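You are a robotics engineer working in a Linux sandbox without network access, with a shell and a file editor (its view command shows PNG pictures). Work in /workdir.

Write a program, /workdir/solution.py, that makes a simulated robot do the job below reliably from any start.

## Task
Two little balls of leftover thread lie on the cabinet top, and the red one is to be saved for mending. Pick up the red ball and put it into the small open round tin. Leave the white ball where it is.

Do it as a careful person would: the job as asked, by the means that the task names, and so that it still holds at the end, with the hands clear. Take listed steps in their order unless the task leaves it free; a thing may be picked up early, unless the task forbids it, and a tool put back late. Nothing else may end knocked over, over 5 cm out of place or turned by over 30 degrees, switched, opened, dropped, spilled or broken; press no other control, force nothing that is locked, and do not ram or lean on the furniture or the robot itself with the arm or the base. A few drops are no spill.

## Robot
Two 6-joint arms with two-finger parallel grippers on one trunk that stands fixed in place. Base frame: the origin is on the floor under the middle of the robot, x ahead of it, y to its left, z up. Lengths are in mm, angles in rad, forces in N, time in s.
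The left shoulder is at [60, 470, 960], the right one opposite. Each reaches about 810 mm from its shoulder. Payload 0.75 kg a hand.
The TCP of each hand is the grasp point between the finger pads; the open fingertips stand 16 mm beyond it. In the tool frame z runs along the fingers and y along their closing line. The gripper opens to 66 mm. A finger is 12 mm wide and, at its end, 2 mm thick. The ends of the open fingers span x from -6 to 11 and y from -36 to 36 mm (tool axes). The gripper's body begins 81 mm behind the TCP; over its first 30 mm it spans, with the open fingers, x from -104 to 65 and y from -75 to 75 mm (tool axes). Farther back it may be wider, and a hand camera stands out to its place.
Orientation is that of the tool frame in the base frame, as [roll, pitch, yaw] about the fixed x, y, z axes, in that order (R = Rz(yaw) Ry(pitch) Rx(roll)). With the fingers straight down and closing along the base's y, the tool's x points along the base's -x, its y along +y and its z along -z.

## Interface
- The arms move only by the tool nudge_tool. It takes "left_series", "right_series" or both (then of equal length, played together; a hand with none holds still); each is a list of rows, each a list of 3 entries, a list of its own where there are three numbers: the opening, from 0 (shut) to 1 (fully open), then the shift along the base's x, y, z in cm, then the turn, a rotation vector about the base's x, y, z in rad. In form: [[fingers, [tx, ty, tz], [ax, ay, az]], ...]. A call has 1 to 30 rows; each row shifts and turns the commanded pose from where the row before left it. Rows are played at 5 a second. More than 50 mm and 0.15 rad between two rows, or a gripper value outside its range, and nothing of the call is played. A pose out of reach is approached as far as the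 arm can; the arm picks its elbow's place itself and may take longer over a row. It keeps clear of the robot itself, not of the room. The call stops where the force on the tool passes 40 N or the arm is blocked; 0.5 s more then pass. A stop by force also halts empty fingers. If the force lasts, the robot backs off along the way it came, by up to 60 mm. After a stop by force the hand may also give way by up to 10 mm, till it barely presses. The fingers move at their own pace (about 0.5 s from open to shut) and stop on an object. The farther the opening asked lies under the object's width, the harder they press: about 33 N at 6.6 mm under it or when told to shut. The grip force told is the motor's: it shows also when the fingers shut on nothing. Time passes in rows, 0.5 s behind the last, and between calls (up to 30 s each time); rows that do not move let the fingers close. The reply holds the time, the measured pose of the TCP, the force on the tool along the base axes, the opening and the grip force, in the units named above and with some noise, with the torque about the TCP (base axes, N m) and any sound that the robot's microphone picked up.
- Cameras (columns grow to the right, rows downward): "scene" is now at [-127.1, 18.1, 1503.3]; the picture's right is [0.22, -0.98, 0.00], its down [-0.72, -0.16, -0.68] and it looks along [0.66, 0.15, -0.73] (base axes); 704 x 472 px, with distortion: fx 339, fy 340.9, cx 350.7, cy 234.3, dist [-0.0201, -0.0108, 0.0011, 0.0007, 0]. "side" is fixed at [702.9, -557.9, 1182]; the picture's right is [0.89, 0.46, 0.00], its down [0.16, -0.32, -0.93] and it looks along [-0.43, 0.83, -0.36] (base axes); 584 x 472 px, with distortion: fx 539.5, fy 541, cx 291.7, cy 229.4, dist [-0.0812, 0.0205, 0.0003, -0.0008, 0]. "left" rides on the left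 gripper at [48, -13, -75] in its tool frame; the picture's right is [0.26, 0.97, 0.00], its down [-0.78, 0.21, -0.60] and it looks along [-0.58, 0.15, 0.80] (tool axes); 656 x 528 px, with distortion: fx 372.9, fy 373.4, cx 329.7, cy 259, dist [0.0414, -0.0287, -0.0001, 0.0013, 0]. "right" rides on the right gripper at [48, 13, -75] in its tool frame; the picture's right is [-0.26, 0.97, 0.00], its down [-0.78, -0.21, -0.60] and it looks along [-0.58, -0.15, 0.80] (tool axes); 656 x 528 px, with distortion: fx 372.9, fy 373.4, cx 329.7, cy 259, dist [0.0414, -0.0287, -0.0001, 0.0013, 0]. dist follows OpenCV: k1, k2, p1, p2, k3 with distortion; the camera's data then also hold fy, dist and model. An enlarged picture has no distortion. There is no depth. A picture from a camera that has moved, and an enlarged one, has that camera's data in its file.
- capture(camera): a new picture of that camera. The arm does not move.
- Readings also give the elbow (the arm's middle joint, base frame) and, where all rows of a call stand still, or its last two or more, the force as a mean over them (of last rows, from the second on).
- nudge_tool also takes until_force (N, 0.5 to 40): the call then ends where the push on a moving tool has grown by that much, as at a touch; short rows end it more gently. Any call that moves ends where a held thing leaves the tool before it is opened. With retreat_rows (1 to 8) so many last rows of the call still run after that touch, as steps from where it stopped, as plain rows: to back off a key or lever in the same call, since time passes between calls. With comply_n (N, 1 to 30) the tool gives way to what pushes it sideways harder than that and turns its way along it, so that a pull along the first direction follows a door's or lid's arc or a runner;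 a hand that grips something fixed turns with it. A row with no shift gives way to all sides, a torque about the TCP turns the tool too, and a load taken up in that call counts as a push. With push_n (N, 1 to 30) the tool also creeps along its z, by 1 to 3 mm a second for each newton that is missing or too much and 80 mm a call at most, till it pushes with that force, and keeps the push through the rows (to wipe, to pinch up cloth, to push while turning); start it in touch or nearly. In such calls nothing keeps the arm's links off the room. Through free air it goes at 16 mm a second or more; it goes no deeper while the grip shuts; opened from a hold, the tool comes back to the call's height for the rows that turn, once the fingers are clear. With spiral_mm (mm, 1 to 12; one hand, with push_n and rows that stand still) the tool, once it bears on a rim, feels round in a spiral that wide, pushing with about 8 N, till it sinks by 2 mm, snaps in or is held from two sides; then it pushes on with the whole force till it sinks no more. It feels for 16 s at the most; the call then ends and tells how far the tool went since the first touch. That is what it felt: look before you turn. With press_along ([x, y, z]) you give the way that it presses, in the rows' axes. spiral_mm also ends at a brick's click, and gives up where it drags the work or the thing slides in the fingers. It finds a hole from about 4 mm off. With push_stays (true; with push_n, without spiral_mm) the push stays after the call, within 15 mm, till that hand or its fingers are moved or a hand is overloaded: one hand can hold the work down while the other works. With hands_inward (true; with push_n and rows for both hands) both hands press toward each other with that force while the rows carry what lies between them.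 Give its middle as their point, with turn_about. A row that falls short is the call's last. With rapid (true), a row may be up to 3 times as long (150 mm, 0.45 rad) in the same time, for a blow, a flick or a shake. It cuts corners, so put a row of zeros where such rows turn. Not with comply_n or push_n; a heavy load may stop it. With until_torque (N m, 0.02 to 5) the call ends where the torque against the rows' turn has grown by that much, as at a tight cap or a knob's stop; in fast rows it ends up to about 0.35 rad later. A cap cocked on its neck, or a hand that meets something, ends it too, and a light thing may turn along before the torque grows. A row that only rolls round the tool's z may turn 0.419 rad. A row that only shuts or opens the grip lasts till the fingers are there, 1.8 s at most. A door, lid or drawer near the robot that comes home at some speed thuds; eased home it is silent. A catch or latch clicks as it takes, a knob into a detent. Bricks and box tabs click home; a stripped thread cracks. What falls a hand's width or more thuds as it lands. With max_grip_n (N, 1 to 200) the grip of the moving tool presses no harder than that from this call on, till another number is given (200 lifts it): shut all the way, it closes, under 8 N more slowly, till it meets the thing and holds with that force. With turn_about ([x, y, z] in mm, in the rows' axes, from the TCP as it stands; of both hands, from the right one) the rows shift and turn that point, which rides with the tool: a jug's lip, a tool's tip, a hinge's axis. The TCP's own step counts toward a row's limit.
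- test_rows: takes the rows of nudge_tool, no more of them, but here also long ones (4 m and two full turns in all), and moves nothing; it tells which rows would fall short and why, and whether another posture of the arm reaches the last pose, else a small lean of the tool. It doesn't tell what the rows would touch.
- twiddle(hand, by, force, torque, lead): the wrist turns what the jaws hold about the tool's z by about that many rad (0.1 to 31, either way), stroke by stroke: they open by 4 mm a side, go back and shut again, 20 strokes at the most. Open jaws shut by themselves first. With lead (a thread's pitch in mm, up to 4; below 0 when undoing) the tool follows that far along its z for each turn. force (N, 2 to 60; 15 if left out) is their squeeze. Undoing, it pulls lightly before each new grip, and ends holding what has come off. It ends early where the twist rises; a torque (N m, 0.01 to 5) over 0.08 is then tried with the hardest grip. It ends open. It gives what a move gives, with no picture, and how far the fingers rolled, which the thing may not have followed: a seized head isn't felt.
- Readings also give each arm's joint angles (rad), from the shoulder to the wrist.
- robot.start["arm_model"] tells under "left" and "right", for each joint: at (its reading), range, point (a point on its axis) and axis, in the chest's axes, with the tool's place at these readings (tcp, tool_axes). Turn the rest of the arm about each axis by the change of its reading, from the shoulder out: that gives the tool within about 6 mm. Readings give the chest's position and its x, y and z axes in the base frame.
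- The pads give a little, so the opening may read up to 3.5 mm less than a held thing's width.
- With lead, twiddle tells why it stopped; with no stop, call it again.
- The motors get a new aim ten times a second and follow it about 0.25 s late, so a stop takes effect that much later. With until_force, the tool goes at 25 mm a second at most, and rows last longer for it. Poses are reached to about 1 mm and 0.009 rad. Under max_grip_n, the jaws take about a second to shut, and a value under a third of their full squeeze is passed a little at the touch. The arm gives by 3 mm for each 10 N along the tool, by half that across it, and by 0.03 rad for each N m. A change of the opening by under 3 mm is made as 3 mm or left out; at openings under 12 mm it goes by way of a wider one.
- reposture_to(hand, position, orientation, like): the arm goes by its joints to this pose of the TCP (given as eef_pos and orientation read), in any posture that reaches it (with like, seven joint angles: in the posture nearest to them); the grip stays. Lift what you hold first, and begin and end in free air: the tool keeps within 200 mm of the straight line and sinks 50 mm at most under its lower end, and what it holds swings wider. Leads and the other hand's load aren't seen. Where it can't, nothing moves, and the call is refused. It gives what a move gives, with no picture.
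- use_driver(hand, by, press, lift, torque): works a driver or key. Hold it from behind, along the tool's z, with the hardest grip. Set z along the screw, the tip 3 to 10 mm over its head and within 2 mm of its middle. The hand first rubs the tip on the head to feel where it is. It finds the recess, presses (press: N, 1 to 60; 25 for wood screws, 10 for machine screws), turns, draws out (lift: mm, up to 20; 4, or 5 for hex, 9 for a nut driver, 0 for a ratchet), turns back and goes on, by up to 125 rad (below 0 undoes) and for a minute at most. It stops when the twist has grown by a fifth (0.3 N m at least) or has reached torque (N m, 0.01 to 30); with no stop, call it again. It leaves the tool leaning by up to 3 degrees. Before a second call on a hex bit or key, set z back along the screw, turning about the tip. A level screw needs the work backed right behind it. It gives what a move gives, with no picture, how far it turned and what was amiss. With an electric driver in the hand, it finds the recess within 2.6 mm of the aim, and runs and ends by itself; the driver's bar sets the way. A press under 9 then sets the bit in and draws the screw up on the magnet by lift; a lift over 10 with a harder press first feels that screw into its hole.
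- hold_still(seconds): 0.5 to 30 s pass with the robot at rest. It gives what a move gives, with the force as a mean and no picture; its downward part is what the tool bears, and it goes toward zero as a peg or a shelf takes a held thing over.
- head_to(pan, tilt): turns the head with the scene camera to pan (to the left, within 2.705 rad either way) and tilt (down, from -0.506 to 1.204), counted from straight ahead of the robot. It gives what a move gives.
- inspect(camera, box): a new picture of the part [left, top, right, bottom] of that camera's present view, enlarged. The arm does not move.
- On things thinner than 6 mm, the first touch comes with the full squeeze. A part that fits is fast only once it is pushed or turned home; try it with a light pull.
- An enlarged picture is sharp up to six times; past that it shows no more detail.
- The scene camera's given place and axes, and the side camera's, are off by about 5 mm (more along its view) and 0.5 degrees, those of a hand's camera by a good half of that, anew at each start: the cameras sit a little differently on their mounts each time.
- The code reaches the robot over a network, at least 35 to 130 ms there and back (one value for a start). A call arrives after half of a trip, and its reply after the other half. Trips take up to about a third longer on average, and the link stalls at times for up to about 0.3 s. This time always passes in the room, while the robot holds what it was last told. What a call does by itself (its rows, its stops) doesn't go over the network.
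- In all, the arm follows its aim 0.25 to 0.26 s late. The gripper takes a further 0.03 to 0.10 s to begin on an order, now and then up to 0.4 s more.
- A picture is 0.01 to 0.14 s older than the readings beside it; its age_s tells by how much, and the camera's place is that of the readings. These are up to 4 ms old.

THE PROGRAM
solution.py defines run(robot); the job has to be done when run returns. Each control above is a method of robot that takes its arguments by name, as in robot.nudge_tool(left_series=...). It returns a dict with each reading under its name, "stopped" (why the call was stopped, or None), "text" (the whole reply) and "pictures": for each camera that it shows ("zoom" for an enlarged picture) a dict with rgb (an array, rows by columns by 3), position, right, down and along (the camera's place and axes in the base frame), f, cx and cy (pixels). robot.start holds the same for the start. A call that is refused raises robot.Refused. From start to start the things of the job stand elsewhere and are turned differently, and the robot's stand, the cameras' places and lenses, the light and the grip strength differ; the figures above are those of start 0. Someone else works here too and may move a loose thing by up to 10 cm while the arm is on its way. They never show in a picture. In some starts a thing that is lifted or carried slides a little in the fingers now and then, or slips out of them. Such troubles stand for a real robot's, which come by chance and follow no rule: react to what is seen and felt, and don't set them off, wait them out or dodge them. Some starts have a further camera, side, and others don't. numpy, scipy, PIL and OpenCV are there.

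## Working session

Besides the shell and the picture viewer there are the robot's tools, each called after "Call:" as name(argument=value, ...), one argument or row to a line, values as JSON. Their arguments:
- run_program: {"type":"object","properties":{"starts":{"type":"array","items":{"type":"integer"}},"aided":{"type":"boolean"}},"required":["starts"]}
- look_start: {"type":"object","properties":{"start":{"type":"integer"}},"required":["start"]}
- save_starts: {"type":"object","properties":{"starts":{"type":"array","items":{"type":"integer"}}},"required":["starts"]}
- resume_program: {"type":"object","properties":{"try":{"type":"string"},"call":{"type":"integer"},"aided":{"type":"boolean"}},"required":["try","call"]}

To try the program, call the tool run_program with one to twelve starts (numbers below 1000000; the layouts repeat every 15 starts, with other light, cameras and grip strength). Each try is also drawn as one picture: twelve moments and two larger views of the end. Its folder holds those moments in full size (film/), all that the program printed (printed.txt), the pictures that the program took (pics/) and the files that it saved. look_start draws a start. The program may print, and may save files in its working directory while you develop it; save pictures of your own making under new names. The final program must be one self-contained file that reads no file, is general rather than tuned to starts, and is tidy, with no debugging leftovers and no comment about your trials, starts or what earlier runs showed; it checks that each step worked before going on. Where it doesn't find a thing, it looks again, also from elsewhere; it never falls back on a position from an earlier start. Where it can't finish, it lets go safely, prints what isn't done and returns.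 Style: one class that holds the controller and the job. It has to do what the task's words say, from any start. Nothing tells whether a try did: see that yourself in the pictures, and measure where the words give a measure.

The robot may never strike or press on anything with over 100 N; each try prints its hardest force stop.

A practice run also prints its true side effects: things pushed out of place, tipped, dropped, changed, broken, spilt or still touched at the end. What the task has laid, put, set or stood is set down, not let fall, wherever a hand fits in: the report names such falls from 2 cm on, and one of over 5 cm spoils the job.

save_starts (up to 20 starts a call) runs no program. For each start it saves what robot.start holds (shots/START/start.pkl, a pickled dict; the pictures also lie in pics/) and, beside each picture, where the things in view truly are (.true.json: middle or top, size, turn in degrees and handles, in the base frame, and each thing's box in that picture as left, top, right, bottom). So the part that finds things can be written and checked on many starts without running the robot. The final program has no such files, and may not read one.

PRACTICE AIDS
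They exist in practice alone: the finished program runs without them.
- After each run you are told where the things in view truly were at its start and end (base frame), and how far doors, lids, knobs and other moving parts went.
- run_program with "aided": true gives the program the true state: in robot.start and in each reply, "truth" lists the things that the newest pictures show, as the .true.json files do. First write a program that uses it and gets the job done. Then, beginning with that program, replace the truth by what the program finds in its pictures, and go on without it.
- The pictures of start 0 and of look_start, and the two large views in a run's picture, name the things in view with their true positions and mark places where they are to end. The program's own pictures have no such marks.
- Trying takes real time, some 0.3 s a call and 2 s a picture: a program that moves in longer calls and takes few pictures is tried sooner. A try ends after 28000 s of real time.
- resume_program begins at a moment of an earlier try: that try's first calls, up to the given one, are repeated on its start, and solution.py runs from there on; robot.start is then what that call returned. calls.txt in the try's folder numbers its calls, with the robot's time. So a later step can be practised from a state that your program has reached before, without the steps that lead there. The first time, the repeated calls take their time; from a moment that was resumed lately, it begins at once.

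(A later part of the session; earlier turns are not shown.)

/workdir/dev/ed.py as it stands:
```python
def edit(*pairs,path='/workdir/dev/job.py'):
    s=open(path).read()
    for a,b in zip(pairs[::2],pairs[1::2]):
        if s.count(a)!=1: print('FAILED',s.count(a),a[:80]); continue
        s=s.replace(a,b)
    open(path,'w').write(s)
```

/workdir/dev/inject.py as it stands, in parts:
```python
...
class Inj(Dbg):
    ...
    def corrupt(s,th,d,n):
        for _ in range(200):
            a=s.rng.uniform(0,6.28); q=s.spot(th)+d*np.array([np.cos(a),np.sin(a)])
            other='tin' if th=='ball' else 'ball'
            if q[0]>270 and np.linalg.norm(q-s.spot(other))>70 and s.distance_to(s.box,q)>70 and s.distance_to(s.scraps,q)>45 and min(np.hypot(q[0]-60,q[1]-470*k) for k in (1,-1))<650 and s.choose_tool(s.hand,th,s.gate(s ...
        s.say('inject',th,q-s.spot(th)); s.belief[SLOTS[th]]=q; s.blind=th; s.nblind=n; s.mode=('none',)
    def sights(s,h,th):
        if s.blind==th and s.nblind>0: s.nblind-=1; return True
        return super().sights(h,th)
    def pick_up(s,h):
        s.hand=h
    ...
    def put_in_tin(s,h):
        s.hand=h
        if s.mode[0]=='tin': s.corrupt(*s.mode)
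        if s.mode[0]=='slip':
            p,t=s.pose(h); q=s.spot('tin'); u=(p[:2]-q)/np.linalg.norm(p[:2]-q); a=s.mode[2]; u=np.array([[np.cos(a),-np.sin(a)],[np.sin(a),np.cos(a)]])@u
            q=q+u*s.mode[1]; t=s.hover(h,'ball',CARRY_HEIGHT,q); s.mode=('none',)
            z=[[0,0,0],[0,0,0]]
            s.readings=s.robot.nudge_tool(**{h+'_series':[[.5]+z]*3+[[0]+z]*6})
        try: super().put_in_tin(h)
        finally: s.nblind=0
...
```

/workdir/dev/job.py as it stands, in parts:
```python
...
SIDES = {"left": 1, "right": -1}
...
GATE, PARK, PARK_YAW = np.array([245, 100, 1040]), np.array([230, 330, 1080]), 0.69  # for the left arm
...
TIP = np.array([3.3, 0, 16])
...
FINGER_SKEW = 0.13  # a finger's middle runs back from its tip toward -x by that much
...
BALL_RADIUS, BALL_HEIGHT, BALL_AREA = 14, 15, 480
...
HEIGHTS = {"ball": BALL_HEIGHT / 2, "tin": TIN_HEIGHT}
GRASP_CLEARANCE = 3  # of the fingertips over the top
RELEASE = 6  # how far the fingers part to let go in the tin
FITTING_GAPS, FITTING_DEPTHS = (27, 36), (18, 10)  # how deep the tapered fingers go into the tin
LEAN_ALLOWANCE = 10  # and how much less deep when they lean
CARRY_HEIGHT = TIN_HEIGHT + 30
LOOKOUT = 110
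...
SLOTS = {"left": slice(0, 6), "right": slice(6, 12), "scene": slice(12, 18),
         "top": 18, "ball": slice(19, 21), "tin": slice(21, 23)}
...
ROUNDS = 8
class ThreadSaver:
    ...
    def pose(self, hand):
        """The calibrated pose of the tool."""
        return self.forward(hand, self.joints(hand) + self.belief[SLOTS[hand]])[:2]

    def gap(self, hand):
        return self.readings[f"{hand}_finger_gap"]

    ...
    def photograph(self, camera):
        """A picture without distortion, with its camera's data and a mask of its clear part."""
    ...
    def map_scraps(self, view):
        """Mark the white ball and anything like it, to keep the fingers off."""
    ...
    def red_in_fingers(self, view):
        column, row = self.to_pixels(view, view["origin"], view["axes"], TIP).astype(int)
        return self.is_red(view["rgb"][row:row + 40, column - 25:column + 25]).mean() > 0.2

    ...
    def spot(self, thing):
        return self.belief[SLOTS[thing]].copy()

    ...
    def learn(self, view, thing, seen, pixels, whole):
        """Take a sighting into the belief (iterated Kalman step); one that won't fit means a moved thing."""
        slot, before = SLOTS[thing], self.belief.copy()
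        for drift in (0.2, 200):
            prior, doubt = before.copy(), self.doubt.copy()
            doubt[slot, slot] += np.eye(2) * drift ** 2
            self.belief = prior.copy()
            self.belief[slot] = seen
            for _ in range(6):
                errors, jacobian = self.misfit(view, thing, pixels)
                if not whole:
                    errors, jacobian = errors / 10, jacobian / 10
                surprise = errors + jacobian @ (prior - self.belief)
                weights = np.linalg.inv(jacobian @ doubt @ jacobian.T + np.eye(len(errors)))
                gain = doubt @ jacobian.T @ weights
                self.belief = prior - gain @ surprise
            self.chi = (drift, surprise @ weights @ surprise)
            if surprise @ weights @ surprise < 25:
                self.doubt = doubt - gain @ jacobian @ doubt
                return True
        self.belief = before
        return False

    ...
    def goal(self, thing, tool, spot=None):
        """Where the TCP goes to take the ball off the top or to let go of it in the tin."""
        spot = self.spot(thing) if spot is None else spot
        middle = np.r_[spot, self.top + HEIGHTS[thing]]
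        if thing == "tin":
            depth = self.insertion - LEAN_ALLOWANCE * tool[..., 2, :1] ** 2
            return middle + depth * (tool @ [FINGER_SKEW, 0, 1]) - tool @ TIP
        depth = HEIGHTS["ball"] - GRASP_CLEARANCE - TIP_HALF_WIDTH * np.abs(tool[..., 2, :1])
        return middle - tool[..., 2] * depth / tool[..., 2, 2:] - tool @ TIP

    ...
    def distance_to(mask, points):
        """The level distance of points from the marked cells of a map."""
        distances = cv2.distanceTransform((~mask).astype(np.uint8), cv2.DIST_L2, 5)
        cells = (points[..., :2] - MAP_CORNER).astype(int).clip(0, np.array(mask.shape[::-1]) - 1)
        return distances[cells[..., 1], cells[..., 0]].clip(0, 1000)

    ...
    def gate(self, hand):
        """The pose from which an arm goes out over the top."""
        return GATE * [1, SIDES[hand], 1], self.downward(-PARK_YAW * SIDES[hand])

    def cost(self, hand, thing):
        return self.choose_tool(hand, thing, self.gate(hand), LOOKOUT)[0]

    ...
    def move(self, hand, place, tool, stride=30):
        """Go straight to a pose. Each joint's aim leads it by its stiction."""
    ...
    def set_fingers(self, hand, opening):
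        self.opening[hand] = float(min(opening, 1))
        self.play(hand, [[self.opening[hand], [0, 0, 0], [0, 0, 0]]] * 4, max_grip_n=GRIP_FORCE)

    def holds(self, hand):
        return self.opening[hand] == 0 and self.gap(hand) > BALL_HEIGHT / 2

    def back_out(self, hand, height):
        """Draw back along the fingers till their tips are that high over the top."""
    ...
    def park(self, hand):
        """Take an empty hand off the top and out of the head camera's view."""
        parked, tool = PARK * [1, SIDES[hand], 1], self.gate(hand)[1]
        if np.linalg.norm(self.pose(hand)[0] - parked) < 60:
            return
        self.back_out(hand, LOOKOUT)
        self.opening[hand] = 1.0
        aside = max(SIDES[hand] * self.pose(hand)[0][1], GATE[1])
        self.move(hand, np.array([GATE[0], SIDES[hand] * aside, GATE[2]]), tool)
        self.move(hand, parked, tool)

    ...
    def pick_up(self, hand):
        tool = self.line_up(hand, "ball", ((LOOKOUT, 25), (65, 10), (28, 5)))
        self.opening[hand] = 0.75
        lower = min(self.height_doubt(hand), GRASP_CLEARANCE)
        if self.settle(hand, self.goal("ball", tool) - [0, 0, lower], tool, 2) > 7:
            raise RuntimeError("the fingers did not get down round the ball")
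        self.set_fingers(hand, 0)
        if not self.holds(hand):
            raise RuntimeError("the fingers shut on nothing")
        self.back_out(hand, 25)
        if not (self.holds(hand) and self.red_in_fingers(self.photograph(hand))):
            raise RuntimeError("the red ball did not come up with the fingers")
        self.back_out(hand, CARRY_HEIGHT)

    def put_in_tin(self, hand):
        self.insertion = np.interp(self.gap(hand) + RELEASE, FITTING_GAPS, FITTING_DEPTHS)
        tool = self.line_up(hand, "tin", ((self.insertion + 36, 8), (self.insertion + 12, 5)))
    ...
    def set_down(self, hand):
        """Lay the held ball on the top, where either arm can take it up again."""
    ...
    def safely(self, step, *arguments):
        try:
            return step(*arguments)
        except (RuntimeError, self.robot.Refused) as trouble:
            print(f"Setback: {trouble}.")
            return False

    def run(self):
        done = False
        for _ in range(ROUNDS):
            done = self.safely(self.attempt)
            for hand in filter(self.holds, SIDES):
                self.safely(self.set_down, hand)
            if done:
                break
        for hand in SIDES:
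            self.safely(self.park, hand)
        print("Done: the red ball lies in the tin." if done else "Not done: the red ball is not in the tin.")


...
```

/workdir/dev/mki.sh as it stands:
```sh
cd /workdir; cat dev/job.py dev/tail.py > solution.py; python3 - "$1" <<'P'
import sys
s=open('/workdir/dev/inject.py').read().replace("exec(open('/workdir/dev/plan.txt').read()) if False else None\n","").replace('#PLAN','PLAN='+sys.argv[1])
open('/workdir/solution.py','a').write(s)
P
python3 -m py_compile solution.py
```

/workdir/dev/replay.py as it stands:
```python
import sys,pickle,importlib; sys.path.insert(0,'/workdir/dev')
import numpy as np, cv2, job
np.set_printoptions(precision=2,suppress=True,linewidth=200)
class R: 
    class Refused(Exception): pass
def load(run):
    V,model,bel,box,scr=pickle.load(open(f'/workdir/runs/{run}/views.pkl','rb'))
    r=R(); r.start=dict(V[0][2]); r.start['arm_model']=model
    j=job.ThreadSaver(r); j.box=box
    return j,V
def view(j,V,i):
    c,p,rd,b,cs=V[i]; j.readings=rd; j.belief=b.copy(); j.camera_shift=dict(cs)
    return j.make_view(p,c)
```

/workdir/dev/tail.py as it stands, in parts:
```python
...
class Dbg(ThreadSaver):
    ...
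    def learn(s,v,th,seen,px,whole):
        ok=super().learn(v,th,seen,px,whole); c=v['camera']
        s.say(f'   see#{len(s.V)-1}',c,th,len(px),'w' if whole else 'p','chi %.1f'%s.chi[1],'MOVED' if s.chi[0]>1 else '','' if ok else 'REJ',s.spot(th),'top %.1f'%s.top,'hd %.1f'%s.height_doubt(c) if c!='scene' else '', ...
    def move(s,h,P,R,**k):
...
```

View /workdir/dev/m1.png

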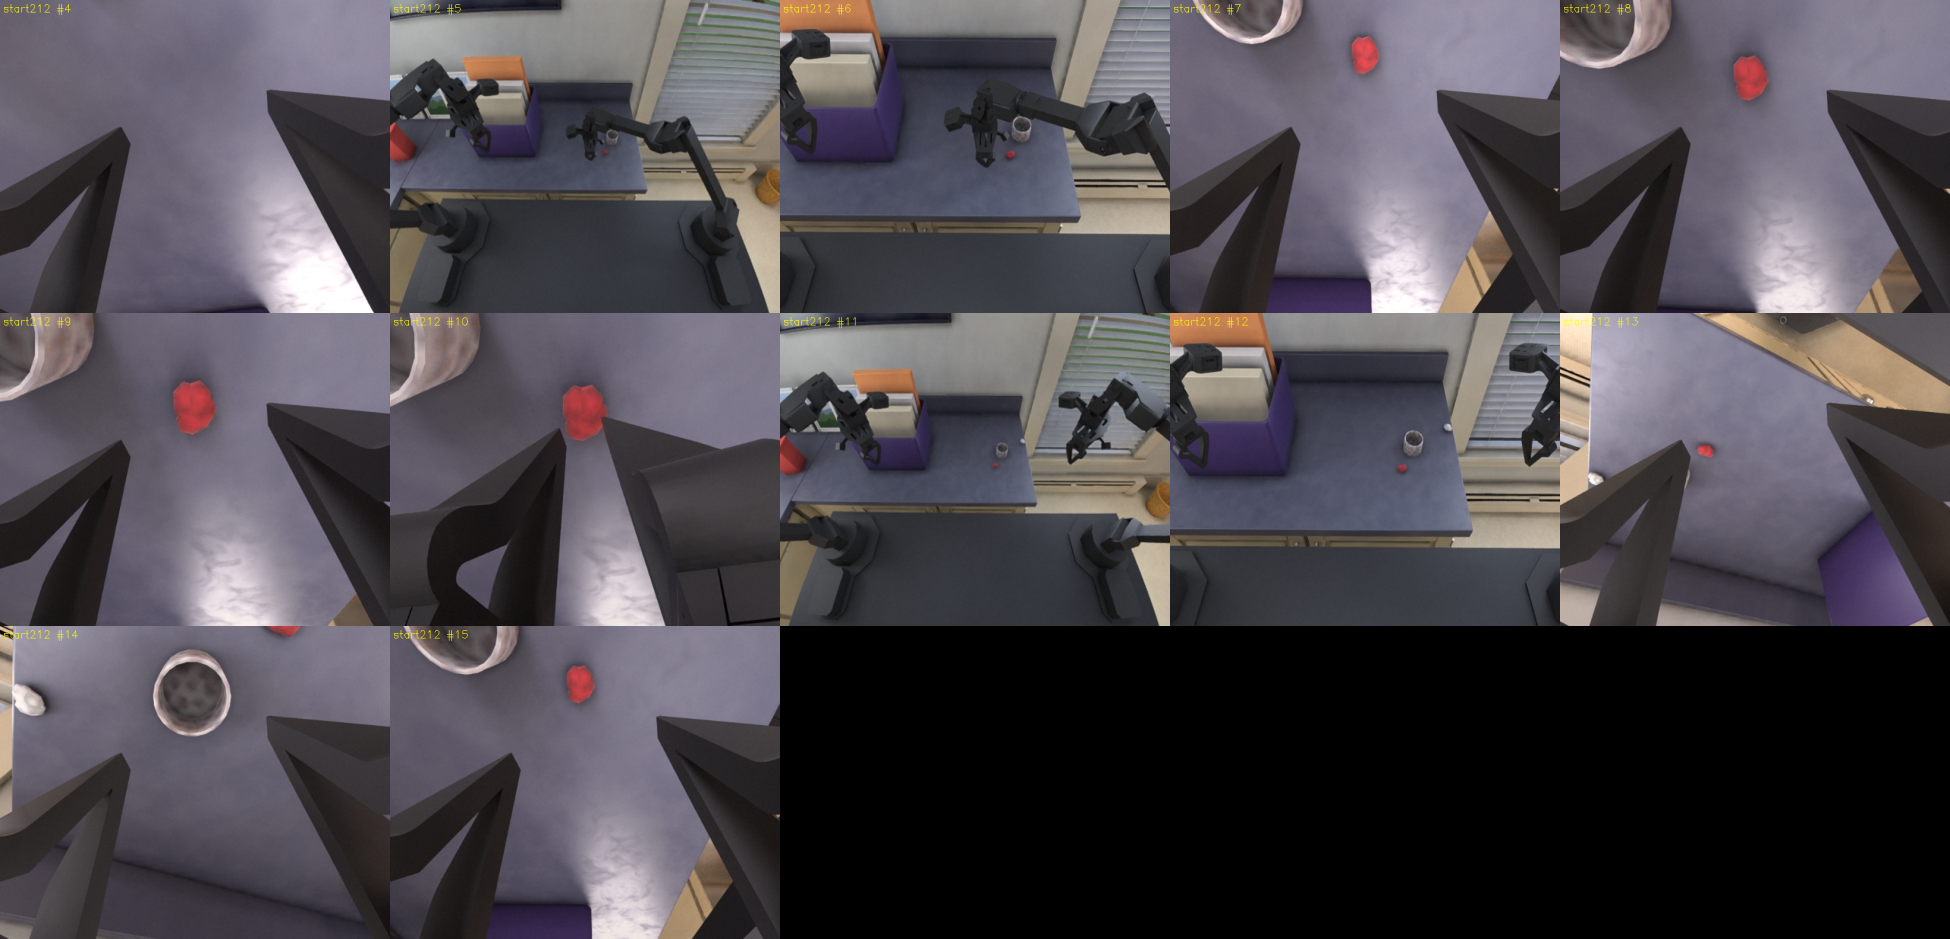

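```bash
cd /workdir/dev && python3 - <<'E'
import sys; sys.path.insert(0,'/workdir/dev')
from ed import edit
e=lambda a,b: edit(a,b,path='job.py')
e('''        self.set_fingers(hand, 0)
        if not self.holds(hand):
            raise RuntimeError("the fingers shut on nothing")
        self.back_out(hand, 25)
        if not (self.holds(hand) and self.red_in_fingers(self.photograph(hand))):
            raise RuntimeError("the red ball did not come up with the fingers")
        self.back_out(hand, CARRY_HEIGHT)
''','''        self.set_fingers(hand, 0)
        if self.gap(hand) > 2 * BALL_RADIUS:  # stalled short of the ball: ease the tips off the top
            self.move(hand, self.pose(hand)[0] + [0, 0, 2], tool)
            self.set_fingers(hand, 0)
        if not self.holds(hand):
            raise RuntimeError("the fingers shut on nothing")
        self.back_out(hand, CARRY_HEIGHT)
        if not (self.holds(hand) and self.red_in_fingers(self.photograph(hand))):
            raise RuntimeError("the red ball did not come up with the fingers")
''')
e('''GRASP_CLEARANCE = 3 ''','''GRASP_CLEARANCE = 4 ''')
e('''            depth = self.insertion - LEAN_ALLOWANCE * tool[..., 2, :1] ** 2
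            return middle + depth * (tool @ [FINGER_SKEW, 0, 1]) - tool @ TIP
''','''            lean = tool[..., 2] * [1, 1, 0]
            depth = self.insertion - LEAN_LIFT * (lean ** 2).sum(-1, keepdims=True)
            return middle + LEAN_SHIFT * lean + depth * (tool @ [FINGER_SKEW, 0, 1]) - tool @ TIP
''')
e('''LEAN_ALLOWANCE = 10  # and how much less deep when they lean
''','''LEAN_LIFT, LEAN_SHIFT = 10, 7  # leaning fingers go in less deep and keep off the near rim
''')
e('''        """Take an empty hand off the top and out of the head camera's view."""
        parked, tool = PARK * [1, SIDES[hand], 1], self.gate(hand)[1]
        if np.linalg.norm(self.pose(hand)[0] - parked) < 60:
            return
''','''        """Take a hand off the top and out of the head camera's view. What it holds is set down first."""
        parked, tool = PARK * [1, SIDES[hand], 1], self.gate(hand)[1]
        if np.linalg.norm(self.pose(hand)[0] - parked) < 60:
            return
        if self.holds(hand):
            self.set_down(hand)
''')
e('''        done = False
        for _ in range(ROUNDS):
            done = self.safely(self.attempt)
            for hand in filter(self.holds, SIDES):
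                self.safely(self.set_down, hand)
            if done:
                break
        for hand in SIDES:
''','''        done = any(self.safely(self.attempt) for _ in range(ROUNDS))
        for hand in SIDES:
''')
e('''            self.chi = (drift, surprise @ weights @ surprise)
''','')
# the debug tail works out "moved" by itself now
edit('''        ok=super().learn(v,th,seen,px,whole); c=v['camera']''','''        b=s.spot(th); d=s.doubt[SLOTS[th],SLOTS[th]].trace(); ok=super().learn(v,th,seen,px,whole); c=v['camera']; s.chi=(2*(np.linalg.norm(s.spot(th)-b)>max(2.5,2*d**.5)),np.linalg.norm(s.spot(th)-b))''',path='tail.py')
edit("'chi %.1f'","'step %.1f'",path='tail.py')
E
awk 'length>112{print FILENAME": "FNR": "length}' job.py; wc -l job.py; python3 -m pyflakes job.py 2>&1 | head; sed -n 1,75p job.py
```

```text
741 job.py
python3.13: No module named pyflakes
"""Pick up the red ball of thread and set it down in the small open tin.

Lengths are in mm and angles in rad. Places are in the base frame unless marked as tool frame.
"""
import cv2
import numpy as np
from scipy.spatial.transform import Rotation

# The arms.
SIDES = {"left": 1, "right": -1}
JOINTS = [0, 1, 3, 4, 5, 6]
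STICTION = np.array([2, 22, 8, 2, 4, 2]) * 1e-3  # how far a moving joint trails its aim
ARM_LENGTH = 606  # from the shoulder to the wrist
WRIST_REACH = 588
LEAST_WRIST_BEND = 0.35
WRIST_TO_TCP = 200
MAX_LEAN = 0.9
GATE, PARK, PARK_YAW = np.array([245, 100, 1040]), np.array([230, 330, 1080]), 0.69  # for the left arm
HANDOVER = np.array([400, 0])  # both arms reach round here
HEAD_TILT = 0.92
PLATFORM_FRONT, PLATFORM_TOP = 180, 855  # the deck that the arms stand on

# The hand, in the tool frame.
FULL_GAP = 66
TIP = np.array([3.3, 0, 16])
TIP_HALF_WIDTH = 5.2
FINGER_SKEW = 0.13  # a finger's middle runs back from its tip toward -x by that much
GRIP_FORCE = 6
# Straight edges and outline of a finger; y counts outward from its pad.
FINGER_EDGES = np.array([
    [[-1.9, -0.3, 16], [8.5, -0.2, 16]], [[-1.9, -0.3, 16], [-12.5, 2.6, -14]],
    [[7.9, 1.9, 16], [13.9, 14.7, -14]], [[1.6, 1.7, -1.2], [-6.4, 3.8, -24]],
    [[1.6, 1.7, -1.2], [5.8, 4.2, -24]]])
FINGER_HULL = np.array([[-3, -1, 17], [10, -1, 17], [10, 3, 17], [-3, 3, 17],
                        [-36, -1, -62], [22, -1, -62], [22, 38, -62], [-36, 38, -62]])
# Spheres (x, y, z, radius) round the fingers, the rail, the camera, the drive and the wrist.
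HAND_SPHERES = np.array([
    [3, -32, 6, 10], [3, 32, 6, 10], [0, -38, -18, 16], [0, 38, -18, 16],
    [0, -42, -50, 26], [0, 42, -50, 26], [0, -55, -95, 30], [0, 55, -95, 30],
    [52, 0, -90, 28], [-85, 0, -118, 42], [0, 0, -140, 45], [0, 0, -200, 50]])

# The things.
USUAL_TOP = 760  # first guess for the height of the cabinet top, which is then measured
BALL_RADIUS, BALL_HEIGHT, BALL_AREA = 14, 15, 480
TIN_RADIUS, RIM_RADIUS, RIM_WIDTH, TIN_HEIGHT = 30, 28.3, 3, 40
HEIGHTS = {"ball": BALL_HEIGHT / 2, "tin": TIN_HEIGHT}
GRASP_CLEARANCE = 4  # of the fingertips over the top
RELEASE = 6  # how far the fingers part to let go in the tin
FITTING_GAPS, FITTING_DEPTHS = (27, 36), (18, 10)  # how deep the tapered fingers go into the tin
LEAN_LIFT, LEAN_SHIFT = 10, 7  # leaning fingers go in less deep and keep off the near rim
CARRY_HEIGHT = TIN_HEIGHT + 30
LOOKOUT = 110

# The part of the room in the arms' reach, mapped at one cell a millimetre.
MAP_CORNER = np.array([150, -500])
MAP_CELLS = np.stack(np.meshgrid(np.arange(700), np.arange(1000)), -1).astype(np.float32) + MAP_CORNER

# The belief holds the joints' zero errors, the head camera's pose error, the top and the things.
SLOTS = {"left": slice(0, 6), "right": slice(6, 12), "scene": slice(12, 18),
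         "top": 18, "ball": slice(19, 21), "tin": slice(21, 23)}
JOINT_DOUBT = np.array([0.03, 0.03, 0.03, 0.06, 0.04, 0.06])
TCP_DOUBT = 8
HANDOVER_COST = 2
ROUNDS = 8


class ThreadSaver:
    """Finds the ball and the tin, calibrates the arms on them and does the job."""

    def __init__(self, robot):
        self.robot = robot
        self.readings = robot.start
        self.arms = {hand: self.arm_model(hand) for hand in SIDES}
        self.trail = {hand: np.zeros(6) for hand in SIDES}
        self.opening = dict.fromkeys(SIDES, 1.0)
```

```bash
cd /workdir/dev && grep -n "    def " job.py | awk '{print $1,$3}' | tr '\n' ' '; cat > t8.py <<'E'
from replay import *
import glob,os
rng=np.random.default_rng(0)
seen=set()
for d in sorted(glob.glob('/workdir/runs/01[01]_*')+glob.glob('/workdir/runs/009_start9')+glob.glob('/workdir/runs/009_start8')):
    n=int(d.split('start')[-1])%15
    if n in seen: continue
    seen.add(n); j,V=load(os.path.basename(d)); v=view(j,V,1); j.belief=V[4][3].copy(); j.map_scraps(v); b0=j.belief.copy()
    def ok(q): return q[0]>225 and j.distance_to(j.box,q)>40 and j.distance_to(j.scraps,q)>16
    res={}
    for name in ('tin','ball','by tin'):
        bad=[];tot=0
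        for k in range(24):
            a=k/24*6.283; u=np.array([np.cos(a),np.sin(a)]); j.belief=b0.copy()
            th='tin' if name=='tin' else 'ball'
            q=j.spot('tin')+44*u if name=='by tin' else j.spot(th)+100*u
            if not ok(q) or (name=='ball' and np.linalg.norm(q-j.spot('tin'))<45): continue
            j.belief[job.SLOTS[th]]=q; tot+=1
            if np.isinf(min(j.cost(h,th) for h in job.SIDES)): bad.append(q.round().astype(int).tolist())
        res[name]=(tot,bad)
    print(n,res)
E
time python3 t8.py
```

```text
70: __init__(self, 92: arm_model(self, 101: forward(self, 113: inverse(self, 123: joints(self, 129: pose(self, 133: gap(self, 137: turn_between(first, 141: downward(yaw, 147: photograph(self, 158: make_view(self, 180: on_fingers(points, 183: fit_fingers(self, 201: camera_pose(self, 211: to_pixels(view, 215: project(self, 222: sample(image, 225: overhead(self, 231: is_red(rgb): 236: blobs(mask, 243: find_ball(self, 267: find_tin(self, 277: shifted(image, 295: trace_rim(self, 320: map_box(self, 329: map_scraps(self, 338: look(self, 353: sights(self, 357: red_in_tin(self, 362: red_in_fingers(self, 369: top(self): 372: spot(self, 375: cast(self, 382: misfit(self, 401: learn(self, 423: height_doubt(self, 432: goal(self, 444: distance_to(mask, 450: room(self, 461: free_spot(self): 467: choose_tool(self, 499: gate(self, 503: cost(self, 508: play(self, 518: follow(self, 528: move(self, 545: settle(self, 557: set_fingers(self, 561: holds(self, 564: back_out(self, 574: park(self, 587: go_out(self, 591: hover(self, 599: line_up(self, 626: survey(self): 642: check_tin(self, 654: pick_up(self, 670: put_in_tin(self, 690: set_down(self, 701: attempt(self): 726: safely(self, 733: run(self): 8 {'tin': (24, []), 'ball': (19, []), 'by tin': (17, [])}
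9 {'tin': (24, []), 'ball': (17, []), 'by tin': (21, [])}
10 {'tin': (22, []), 'ball': (12, []), 'by tin': (24, [])}
11 {'tin': (24, []), 'ball': (23, [[722, -126], [712, -102], [696, -81]]), 'by tin': (19, [])}
12 {'tin': (18, []), 'ball': (24, []), 'by tin': (14, [])}
13 {'tin': (24, [[721, 99], [718, 125], [647, 2], [671, 12], [692, 28], [708, 49], [718, 73]]), 'ball': (23, []), 'by tin': (24, [[664, 110], [659, 121], [652, 130], [643, 137], [610, 57], [621, 55], [632, 57]])}
14 {'tin': (23, []), 'ball': (21, []), 'by tin': (24, [])}
0 {'tin': (24, []), 'ball': (24, [[644, -2]]), 'by tin': (17, [])}
1 {'tin': (19, []), 'ball': (24, []), 'by tin': (21, [])}
2 {'tin': (24, []), 'ball': (20, []), 'by tin': (24, [])}
3 {'tin': (13, []), 'ball': (17, []), 'by tin': (17, [])}
4 {'tin': (24, []), 'ball': (20, []), 'by tin': (18, [])}
5 {'tin': (24, []), 'ball': (18, []), 'by tin': (18, [])}
6 {'tin': (24, []), 'ball': (11, []), 'by tin': (22, [])}
7 {'tin': (20, []), 'ball': (24, []), 'by tin': (15, [])}
real	0m48.980s
user	0m47.368s
sys	0m0.619s
```

```bash
cd /workdir/dev && python3 - <<'E'
import sys; sys.path.insert(0,'/workdir/dev')
from ed import edit
edit('''    def sights(s,h,th):
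''','''    lost=0
    def sights(s,h,th):
        if s.lost>0 and th=='tin': s.lost-=1; return False
''',path='inject.py')
edit('''        if s.mode[0]=='tin': s.corrupt(*s.mode)
''','''        if s.mode[0]=='tin': s.corrupt(*s.mode)
        if s.mode[0]=='lost': s.lost=s.mode[1]; s.mode=('none',)
''',path='inject.py')
E
sh mki.sh "{0:('slip',52,1.5),1:('slip',52,-1.6),2:('lost',2),3:('slip',52,1.4),4:('slip',53,3.0),5:('tin',30,1),6:('slip',52,3.14),7:('lost',2),8:('only','right'),11:('ball',20,2),12:('tin',12,1),13:('ball',70,1)}"
```

```text
(no output)
```

Call:
run_program(
  starts=[300,301,302,303,304,305,306,307,308,311,312,313],
)

```text
start 300: the program ran to its end; ended at 271 s after 190 calls; force stops 0; side effects: none; picture: runs/013_start300/film.png
truly, at the start (base frame, mm): thread tangle middle [562.0, -55.0, 779.0], turned 164.0 degrees; snap tin top [565.0, 150.0, 776.0], turned 10.0 degrees; snap tin middle [565.0, 150.0, 792.0], turned 10.0 degrees; pattern binder middle [550.0, 460.0, 903.0], turned -90.0 degrees; pattern binder middle [600.0, 460.0, 913.0], turned -90.0 degrees; file box middle [570.0, 460.0, 872.0], turned -90.0 degrees; pattern binder middle [650.0, 460.0, 948.0], turned -90.0 degrees
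truly, at the end (base frame, mm): thread tangle middle [559.0, 154.0, 788.0], turned -44.0 degrees; snap tin top [562.0, 152.0, 776.0], turned 10.0 degrees; pattern binder middle [550.0, 460.0, 903.0], turned -90.0 degrees; pattern binder middle [600.0, 460.0, 913.0], turned -90.0 degrees; file box middle [570.0, 460.0, 872.0], turned -90.0 degrees
truly, parts that move: right credenza door turns from 0 (shut) to 105 (open) degrees: 0 at the start, 0 to 0 on the way, 0 at the end
mode ('slip', 52, 1.5)
SETBACK 32.7 the red ball did not come up with the fingers
SETBACK 90.7 the ball has slipped out of the fingers
SETBACK 138.8 the ball did not leave the fingers
SETBACK 200.3 the ball did not leave the fingers
Done: the red ball lies in the tin.

start 301: the program ran to its end; ended at 4 s after 2 calls; force stops 0; side effects: none; picture: runs/013_start301/film.png
truly, at the start (base frame, mm): thread tangle middle [426.0, 54.0, 779.0], turned -162.0 degrees; snap tin top [427.0, 229.0, 776.0], turned -49.0 degrees; thread tangle middle [433.0, -110.0, 779.0], turned -90.0 degrees; snap tin middle [427.0, 229.0, 792.0], turned -49.0 degrees; pattern binder middle [550.0, 460.0, 903.0], turned -90.0 degrees; pattern binder middle [600.0, 460.0, 913.0], turned -90.0 degrees; file box middle [570.0, 460.0, 872.0], turned -90.0 degrees; pattern binder middle [650.0, 460.0, 948.0], turned -90.0 degrees
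truly, at the end (base frame, mm): thread tangle middle [426.0, 54.0, 779.0], turned -162.0 degrees; snap tin top [427.0, 229.0, 776.0], turned -49.0 degrees; thread tangle middle [433.0, -110.0, 779.0], turned -90.0 degrees; snap tin middle [427.0, 229.0, 792.0], turned -49.0 degrees; pattern binder middle [550.0, 460.0, 903.0], turned -90.0 degrees; pattern binder middle [600.0, 460.0, 913.0], turned -90.0 degrees; file box middle [570.0, 460.0, 872.0], turned -90.0 degrees
SETBACK 4.0 the right arm does not reach [ 353.    1. 1007.]
SETBACK 4.0 the right arm does not reach [ 353.    1. 1007.]
SETBACK 4.0 the right arm does not reach [ 353.    1. 1007.]
SETBACK 4.0 the right arm does not reach [ 353.    1. 1007.]
SETBACK 4.0 the right arm does not reach [ 353.    1. 1007.]
SETBACK 4.0 the right arm does not reach [ 353.    1. 1007.]
SETBACK 4.0 the right arm does not reach [ 353.    1. 1007.]
SETBACK 4.0 the right arm does not reach [ 353.    1. 1007.]
SETBACK 4.0 the right arm does not reach [ 353.    1. 1007.]
Not done: the red ball is not in the tin.

start 302: the program ran to its end; ended at 109 s after 74 calls; force stops 0; side effects: none; picture: runs/013_start302/film.png
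truly, at the start (base frame, mm): thread tangle middle [427.0, -112.0, 779.0], turned 171.0 degrees; snap tin top [505.0, -151.0, 776.0], turned -102.0 degrees; snap tin middle [505.0, -151.0, 792.0], turned -102.0 degrees; thread tangle middle [580.0, -279.0, 779.0], turned -90.0 degrees; pattern binder middle [500.0, 410.0, 903.0], turned -90.0 degrees
truly, at the end (base frame, mm): thread tangle middle [500.0, -158.0, 783.0], turned 124.0 degrees; snap tin top [503.0, -156.0, 776.0], turned -104.0 degrees; pattern binder middle [500.0, 410.0, 903.0], turned -90.0 degrees; pattern binder middle [550.0, 410.0, 913.0], turned -90.0 degrees; file box middle [520.0, 410.0, 872.0], turned -90.0 degrees; pattern binder middle [600.0, 410.0, 948.0], turned -90.0 degrees; snap tin middle [503.0, -156.0, 792.0], turned -104.0 degrees
truly, parts that move: right credenza door turns from 0 (shut) to 105 (open) degrees: 0 at the start, 0 to 0 on the way, 0 at the end
mode ('lost', 2)
SETBACK 39.5 the tin is not where it was
Done: the red ball lies in the tin.

start 303: the program ran to its end; ended at 97 s after 64 calls; force stops 0; side effects: none; picture: runs/013_start303/film.png
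truly, at the start (base frame, mm): thread tangle middle [300.0, -155.0, 779.0], turned 39.0 degrees; snap tin top [247.0, 57.0, 776.0], turned 142.0 degrees; snap tin middle [247.0, 57.0, 792.0], turned 142.0 degrees; thread tangle middle [366.0, -110.0, 779.0], turned -90.0 degrees; pattern binder middle [450.0, 460.0, 903.0], turned -90.0 degrees; pattern binder middle [500.0, 460.0, 913.0], turned -90.0 degrees; file box middle [470.0, 460.0, 872.0], turned -90.0 degrees; pattern binder middle [550.0, 460.0, 948.0], turned -90.0 degrees
truly, at the end (base frame, mm): thread tangle middle [244.0, 59.0, 783.0], turned 45.0 degrees; snap tin top [247.0, 57.0, 776.0], turned 142.0 degrees; pattern binder middle [450.0, 460.0, 903.0], turned -90.0 degrees; pattern binder middle [500.0, 460.0, 913.0], turned -90.0 degrees; file box middle [470.0, 460.0, 872.0], turned -90.0 degrees; pattern binder middle [550.0, 460.0, 948.0], turned -90.0 degrees; thread tangle middle [366.0, -110.0, 779.0], turned -90.0 degrees; snap tin middle [247.0, 57.0, 792.0], turned 142.0 degrees
mode ('slip', 52, 1.4)
SETBACK 43.9 the ball has slipped out of the fingers
Done: the red ball lies in the tin.

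start 304: the program ran to its end; ended at 98 s after 64 calls; force stops 0; side effects: none; picture: runs/013_start304/film.png
truly, at the start (base frame, mm): thread tangle middle [329.0, -99.0, 779.0], turned -116.0 degrees; snap tin top [416.0, -60.0, 776.0], turned -33.0 degrees; snap tin middle [416.0, -60.0, 792.0], turned -33.0 degrees; thread tangle middle [530.0, -222.0, 779.0], turned -90.0 degrees; pattern binder middle [450.0, 410.0, 903.0], turned -90.0 degrees
truly, at the end (base frame, mm): thread tangle middle [416.0, -62.0, 783.0], turned -78.0 degrees; snap tin top [416.0, -61.0, 776.0], turned -33.0 degrees; pattern binder middle [450.0, 410.0, 903.0], turned -90.0 degrees; pattern binder middle [500.0, 410.0, 913.0], turned -90.0 degrees; file box middle [470.0, 410.0, 872.0], turned -90.0 degrees; pattern binder middle [550.0, 410.0, 948.0], turned -90.0 degrees; thread tangle middle [530.0, -222.0, 779.0], turned -90.0 degrees; snap tin middle [416.0, -61.0, 792.0], turned -33.0 degrees
mode ('slip', 53, 3.0)
SETBACK 42.7 the ball has slipped out of the fingers
Done: the red ball lies in the tin.

start 305: the program ran to its end; ended at 104 s after 77 calls; force stops 1, the hardest at 40 N; side effects: none; picture: runs/013_start305/film.png
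truly, at the start (base frame, mm): thread tangle middle [426.0, -166.0, 779.0], turned -9.0 degrees; snap tin top [432.0, -71.0, 776.0], turned 41.0 degrees; snap tin middle [432.0, -71.0, 792.0], turned 41.0 degrees; thread tangle middle [580.0, -237.0, 779.0], turned -90.0 degrees
truly, at the end (base frame, mm): thread tangle middle [436.0, -69.0, 783.0], turned -41.0 degrees; snap tin top [436.0, -67.0, 776.0], turned 42.0 degrees; pattern binder middle [500.0, 460.0, 903.0], turned -90.0 degrees; pattern binder middle [550.0, 460.0, 913.0], turned -90.0 degrees; file box middle [520.0, 460.0, 872.0], turned -90.0 degrees; pattern binder middle [600.0, 460.0, 948.0], turned -90.0 degrees; snap tin middle [436.0, -67.0, 792.0], turned 42.0 degrees
truly, parts that move: right credenza door turns from 0 (shut) to 105 (open) degrees: 0 at the start, 0 to 0 on the way, 0 at the end
mode ('tin', 30, 1)
SETBACK 41.3 the right arm stopped in row 5 (right hand): the force on the tool passed its limit at 40 N (the readings are from after the stop); the commanded pose is now the measured one
Done: the red ball lies in the tin.

start 306: the program ran to its end; ended at 98 s after 66 calls; force stops 0; side effects: none; picture: runs/013_start306/film.png
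truly, at the start (base frame, mm): thread tangle middle [248.0, -11.0, 779.0], turned 110.0 degrees; snap tin top [349.0, -24.0, 776.0], turned 39.0 degrees; snap tin middle [349.0, -24.0, 792.0], turned 39.0 degrees; thread tangle middle [383.0, -160.0, 779.0], turned -90.0 degrees; pattern binder middle [450.0, 410.0, 903.0], turned -90.0 degrees; pattern binder middle [500.0, 410.0, 913.0], turned -90.0 degrees; file box middle [470.0, 410.0, 872.0], turned -90.0 degrees; pattern binder middle [550.0, 410.0, 948.0], turned -90.0 degrees
truly, at the end (base frame, mm): thread tangle middle [343.0, -29.0, 783.0], turned 102.0 degrees; snap tin top [348.0, -25.0, 776.0], turned 38.0 degrees; pattern binder middle [450.0, 410.0, 903.0], turned -90.0 degrees; pattern binder middle [500.0, 410.0, 913.0], turned -90.0 degrees; file box middle [470.0, 410.0, 872.0], turned -90.0 degrees; pattern binder middle [550.0, 410.0, 948.0], turned -90.0 degrees; thread tangle middle [383.0, -160.0, 779.0], turned -90.0 degrees; snap tin middle [348.0, -25.0, 792.0], turned 38.0 degrees
mode ('slip', 52, 3.14)
SETBACK 42.8 the ball has slipped out of the fingers
Done: the red ball lies in the tin.

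start 307: the program ran to its end; ended at 105 s after 75 calls; force stops 0; side effects: none; picture: runs/013_start307/film.png
truly, at the start (base frame, mm): thread tangle middle [539.0, 108.0, 779.0], turned -13.0 degrees; snap tin top [405.0, 235.0, 776.0], turned -81.0 degrees; pattern binder middle [550.0, 460.0, 903.0], turned -90.0 degrees; snap tin middle [405.0, 235.0, 792.0], turned -81.0 degrees; pattern binder middle [600.0, 460.0, 913.0], turned -90.0 degrees; file box middle [570.0, 460.0, 872.0], turned -90.0 degrees; pattern binder middle [650.0, 460.0, 948.0], turned -90.0 degrees; thread tangle middle [630.0, 18.0, 779.0], turned -90.0 degrees
truly, at the end (base frame, mm): thread tangle middle [404.0, 237.0, 783.0], turned -12.0 degrees; snap tin top [405.0, 235.0, 776.0], turned -81.0 degrees; snap tin middle [405.0, 235.0, 792.0], turned -81.0 degrees; pattern binder middle [550.0, 460.0, 903.0], turned -90.0 degrees; pattern binder middle [600.0, 460.0, 913.0], turned -90.0 degrees; file box middle [570.0, 460.0, 872.0], turned -90.0 degrees
truly, parts that move: right credenza door turns from 0 (shut) to 105 (open) degrees: 0 at the start, 0 to 0 on the way, 0 at the end
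mode ('lost', 2)
SETBACK 38.5 the tin is not where it was
Done: the red ball lies in the tin.

start 308: the program ran to its end; ended at 56 s after 39 calls; force stops 0; side effects: none; picture: runs/013_start308/film.png
truly, at the start (base frame, mm): thread tangle middle [297.0, -128.0, 779.0], turned 108.0 degrees; snap tin top [363.0, 103.0, 776.0], turned -158.0 degrees; snap tin middle [363.0, 103.0, 792.0], turned -158.0 degrees; thread tangle middle [533.0, -160.0, 779.0], turned -90.0 degrees; pattern binder middle [500.0, 410.0, 903.0], turned -90.0 degrees; pattern binder middle [550.0, 410.0, 913.0], turned -90.0 degrees; file box middle [520.0, 410.0, 872.0], turned -90.0 degrees; pattern binder middle [600.0, 410.0, 948.0], turned -90.0 degrees
truly, at the end (base frame, mm): thread tangle middle [370.0, 108.0, 783.0], turned 107.0 degrees; snap tin top [363.0, 103.0, 776.0], turned -158.0 degrees; pattern binder middle [500.0, 410.0, 903.0], turned -90.0 degrees; pattern binder middle [550.0, 410.0, 913.0], turned -90.0 degrees; file box middle [520.0, 410.0, 872.0], turned -90.0 degrees; snap tin middle [363.0, 103.0, 792.0], turned -158.0 degrees; pattern binder middle [600.0, 410.0, 948.0], turned -90.0 degrees
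truly, parts that move: right credenza door turns from 0 (shut) to 105 (open) degrees: 0 at the start, 0 to 0 on the way, 0 at the end
mode ('only', 'right')
Done: the red ball lies in the tin.

start 311: the program ran to its end; ended at 58 s after 40 calls; force stops 0; side effects: none; picture: runs/013_start311/film.png
truly, at the start (base frame, mm): thread tangle middle [622.0, -150.0, 779.0], turned -90.0 degrees; snap tin top [528.0, -13.0, 776.0], turned -36.0 degrees; pattern binder middle [500.0, 360.0, 903.0], turned -90.0 degrees; snap tin middle [528.0, -13.0, 792.0], turned -36.0 degrees; pattern binder middle [550.0, 360.0, 913.0], turned -90.0 degrees; file box middle [520.0, 360.0, 872.0], turned -90.0 degrees; pattern binder middle [600.0, 360.0, 948.0], turned -90.0 degrees
truly, at the end (base frame, mm): thread tangle middle [533.0, -10.0, 783.0], turned -72.0 degrees; snap tin top [528.0, -13.0, 776.0], turned -36.0 degrees; pattern binder middle [500.0, 360.0, 903.0], turned -90.0 degrees; pattern binder middle [550.0, 360.0, 913.0], turned -90.0 degrees; file box middle [520.0, 360.0, 872.0], turned -90.0 degrees; pattern binder middle [600.0, 360.0, 948.0], turned -90.0 degrees
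mode ('ball', 20, 2)
Done: the red ball lies in the tin.

start 312: the program ran to its end; ended at 60 s after 39 calls; force stops 0; side effects: none; picture: runs/013_start312/film.png
truly, at the start (base frame, mm): thread tangle middle [425.0, 11.0, 779.0], turned -118.0 degrees; snap tin top [472.0, 166.0, 776.0], turned 45.0 degrees; snap tin middle [472.0, 166.0, 792.0], turned 45.0 degrees; thread tangle middle [630.0, -69.0, 779.0], turned -90.0 degrees; pattern binder middle [550.0, 410.0, 903.0], turned -90.0 degrees; pattern binder middle [600.0, 410.0, 913.0], turned -90.0 degrees; file box middle [570.0, 410.0, 872.0], turned -90.0 degrees; pattern binder middle [650.0, 410.0, 948.0], turned -90.0 degrees
truly, at the end (base frame, mm): thread tangle middle [462.0, 181.0, 783.0], turned -175.0 degrees; snap tin top [468.0, 174.0, 776.0], turned 40.0 degrees; pattern binder middle [550.0, 410.0, 903.0], turned -90.0 degrees; snap tin middle [468.0, 174.0, 792.0], turned 40.0 degrees; pattern binder middle [600.0, 410.0, 913.0], turned -90.0 degrees; file box middle [570.0, 410.0, 872.0], turned -90.0 degrees; pattern binder middle [650.0, 410.0, 948.0], turned -90.0 degrees
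truly, parts that move: right credenza door turns from 0 (shut) to 105 (open) degrees: 0 at the start, 0 to 0 on the way, 0 at the end
mode ('tin', 12, 1)
Done: the red ball lies in the tin.

start 313: the program ran to its end; ended at 62 s after 42 calls; force stops 0; side effects: none; picture: runs/013_start313/film.png
truly, at the start (base frame, mm): thread tangle middle [512.0, 3.0, 779.0], turned -91.0 degrees; snap tin top [616.0, 100.0, 776.0], turned -90.0 degrees; snap tin middle [616.0, 100.0, 792.0], turned -90.0 degrees; pattern binder middle [500.0, 460.0, 903.0], turned -90.0 degrees; pattern binder middle [550.0, 460.0, 913.0], turned -90.0 degrees; file box middle [520.0, 460.0, 872.0], turned -90.0 degrees; pattern binder middle [600.0, 460.0, 948.0], turned -90.0 degrees
truly, at the end (base frame, mm): thread tangle middle [623.0, 99.0, 783.0], turned -88.0 degrees; snap tin top [616.0, 101.0, 776.0], turned -89.0 degrees; pattern binder middle [500.0, 460.0, 903.0], turned -90.0 degrees; pattern binder middle [550.0, 460.0, 913.0], turned -90.0 degrees; file box middle [520.0, 460.0, 872.0], turned -90.0 degrees; pattern binder middle [600.0, 460.0, 948.0], turned -90.0 degrees
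mode ('ball', 70, 1)
Done: the red ball lies in the tin.
```

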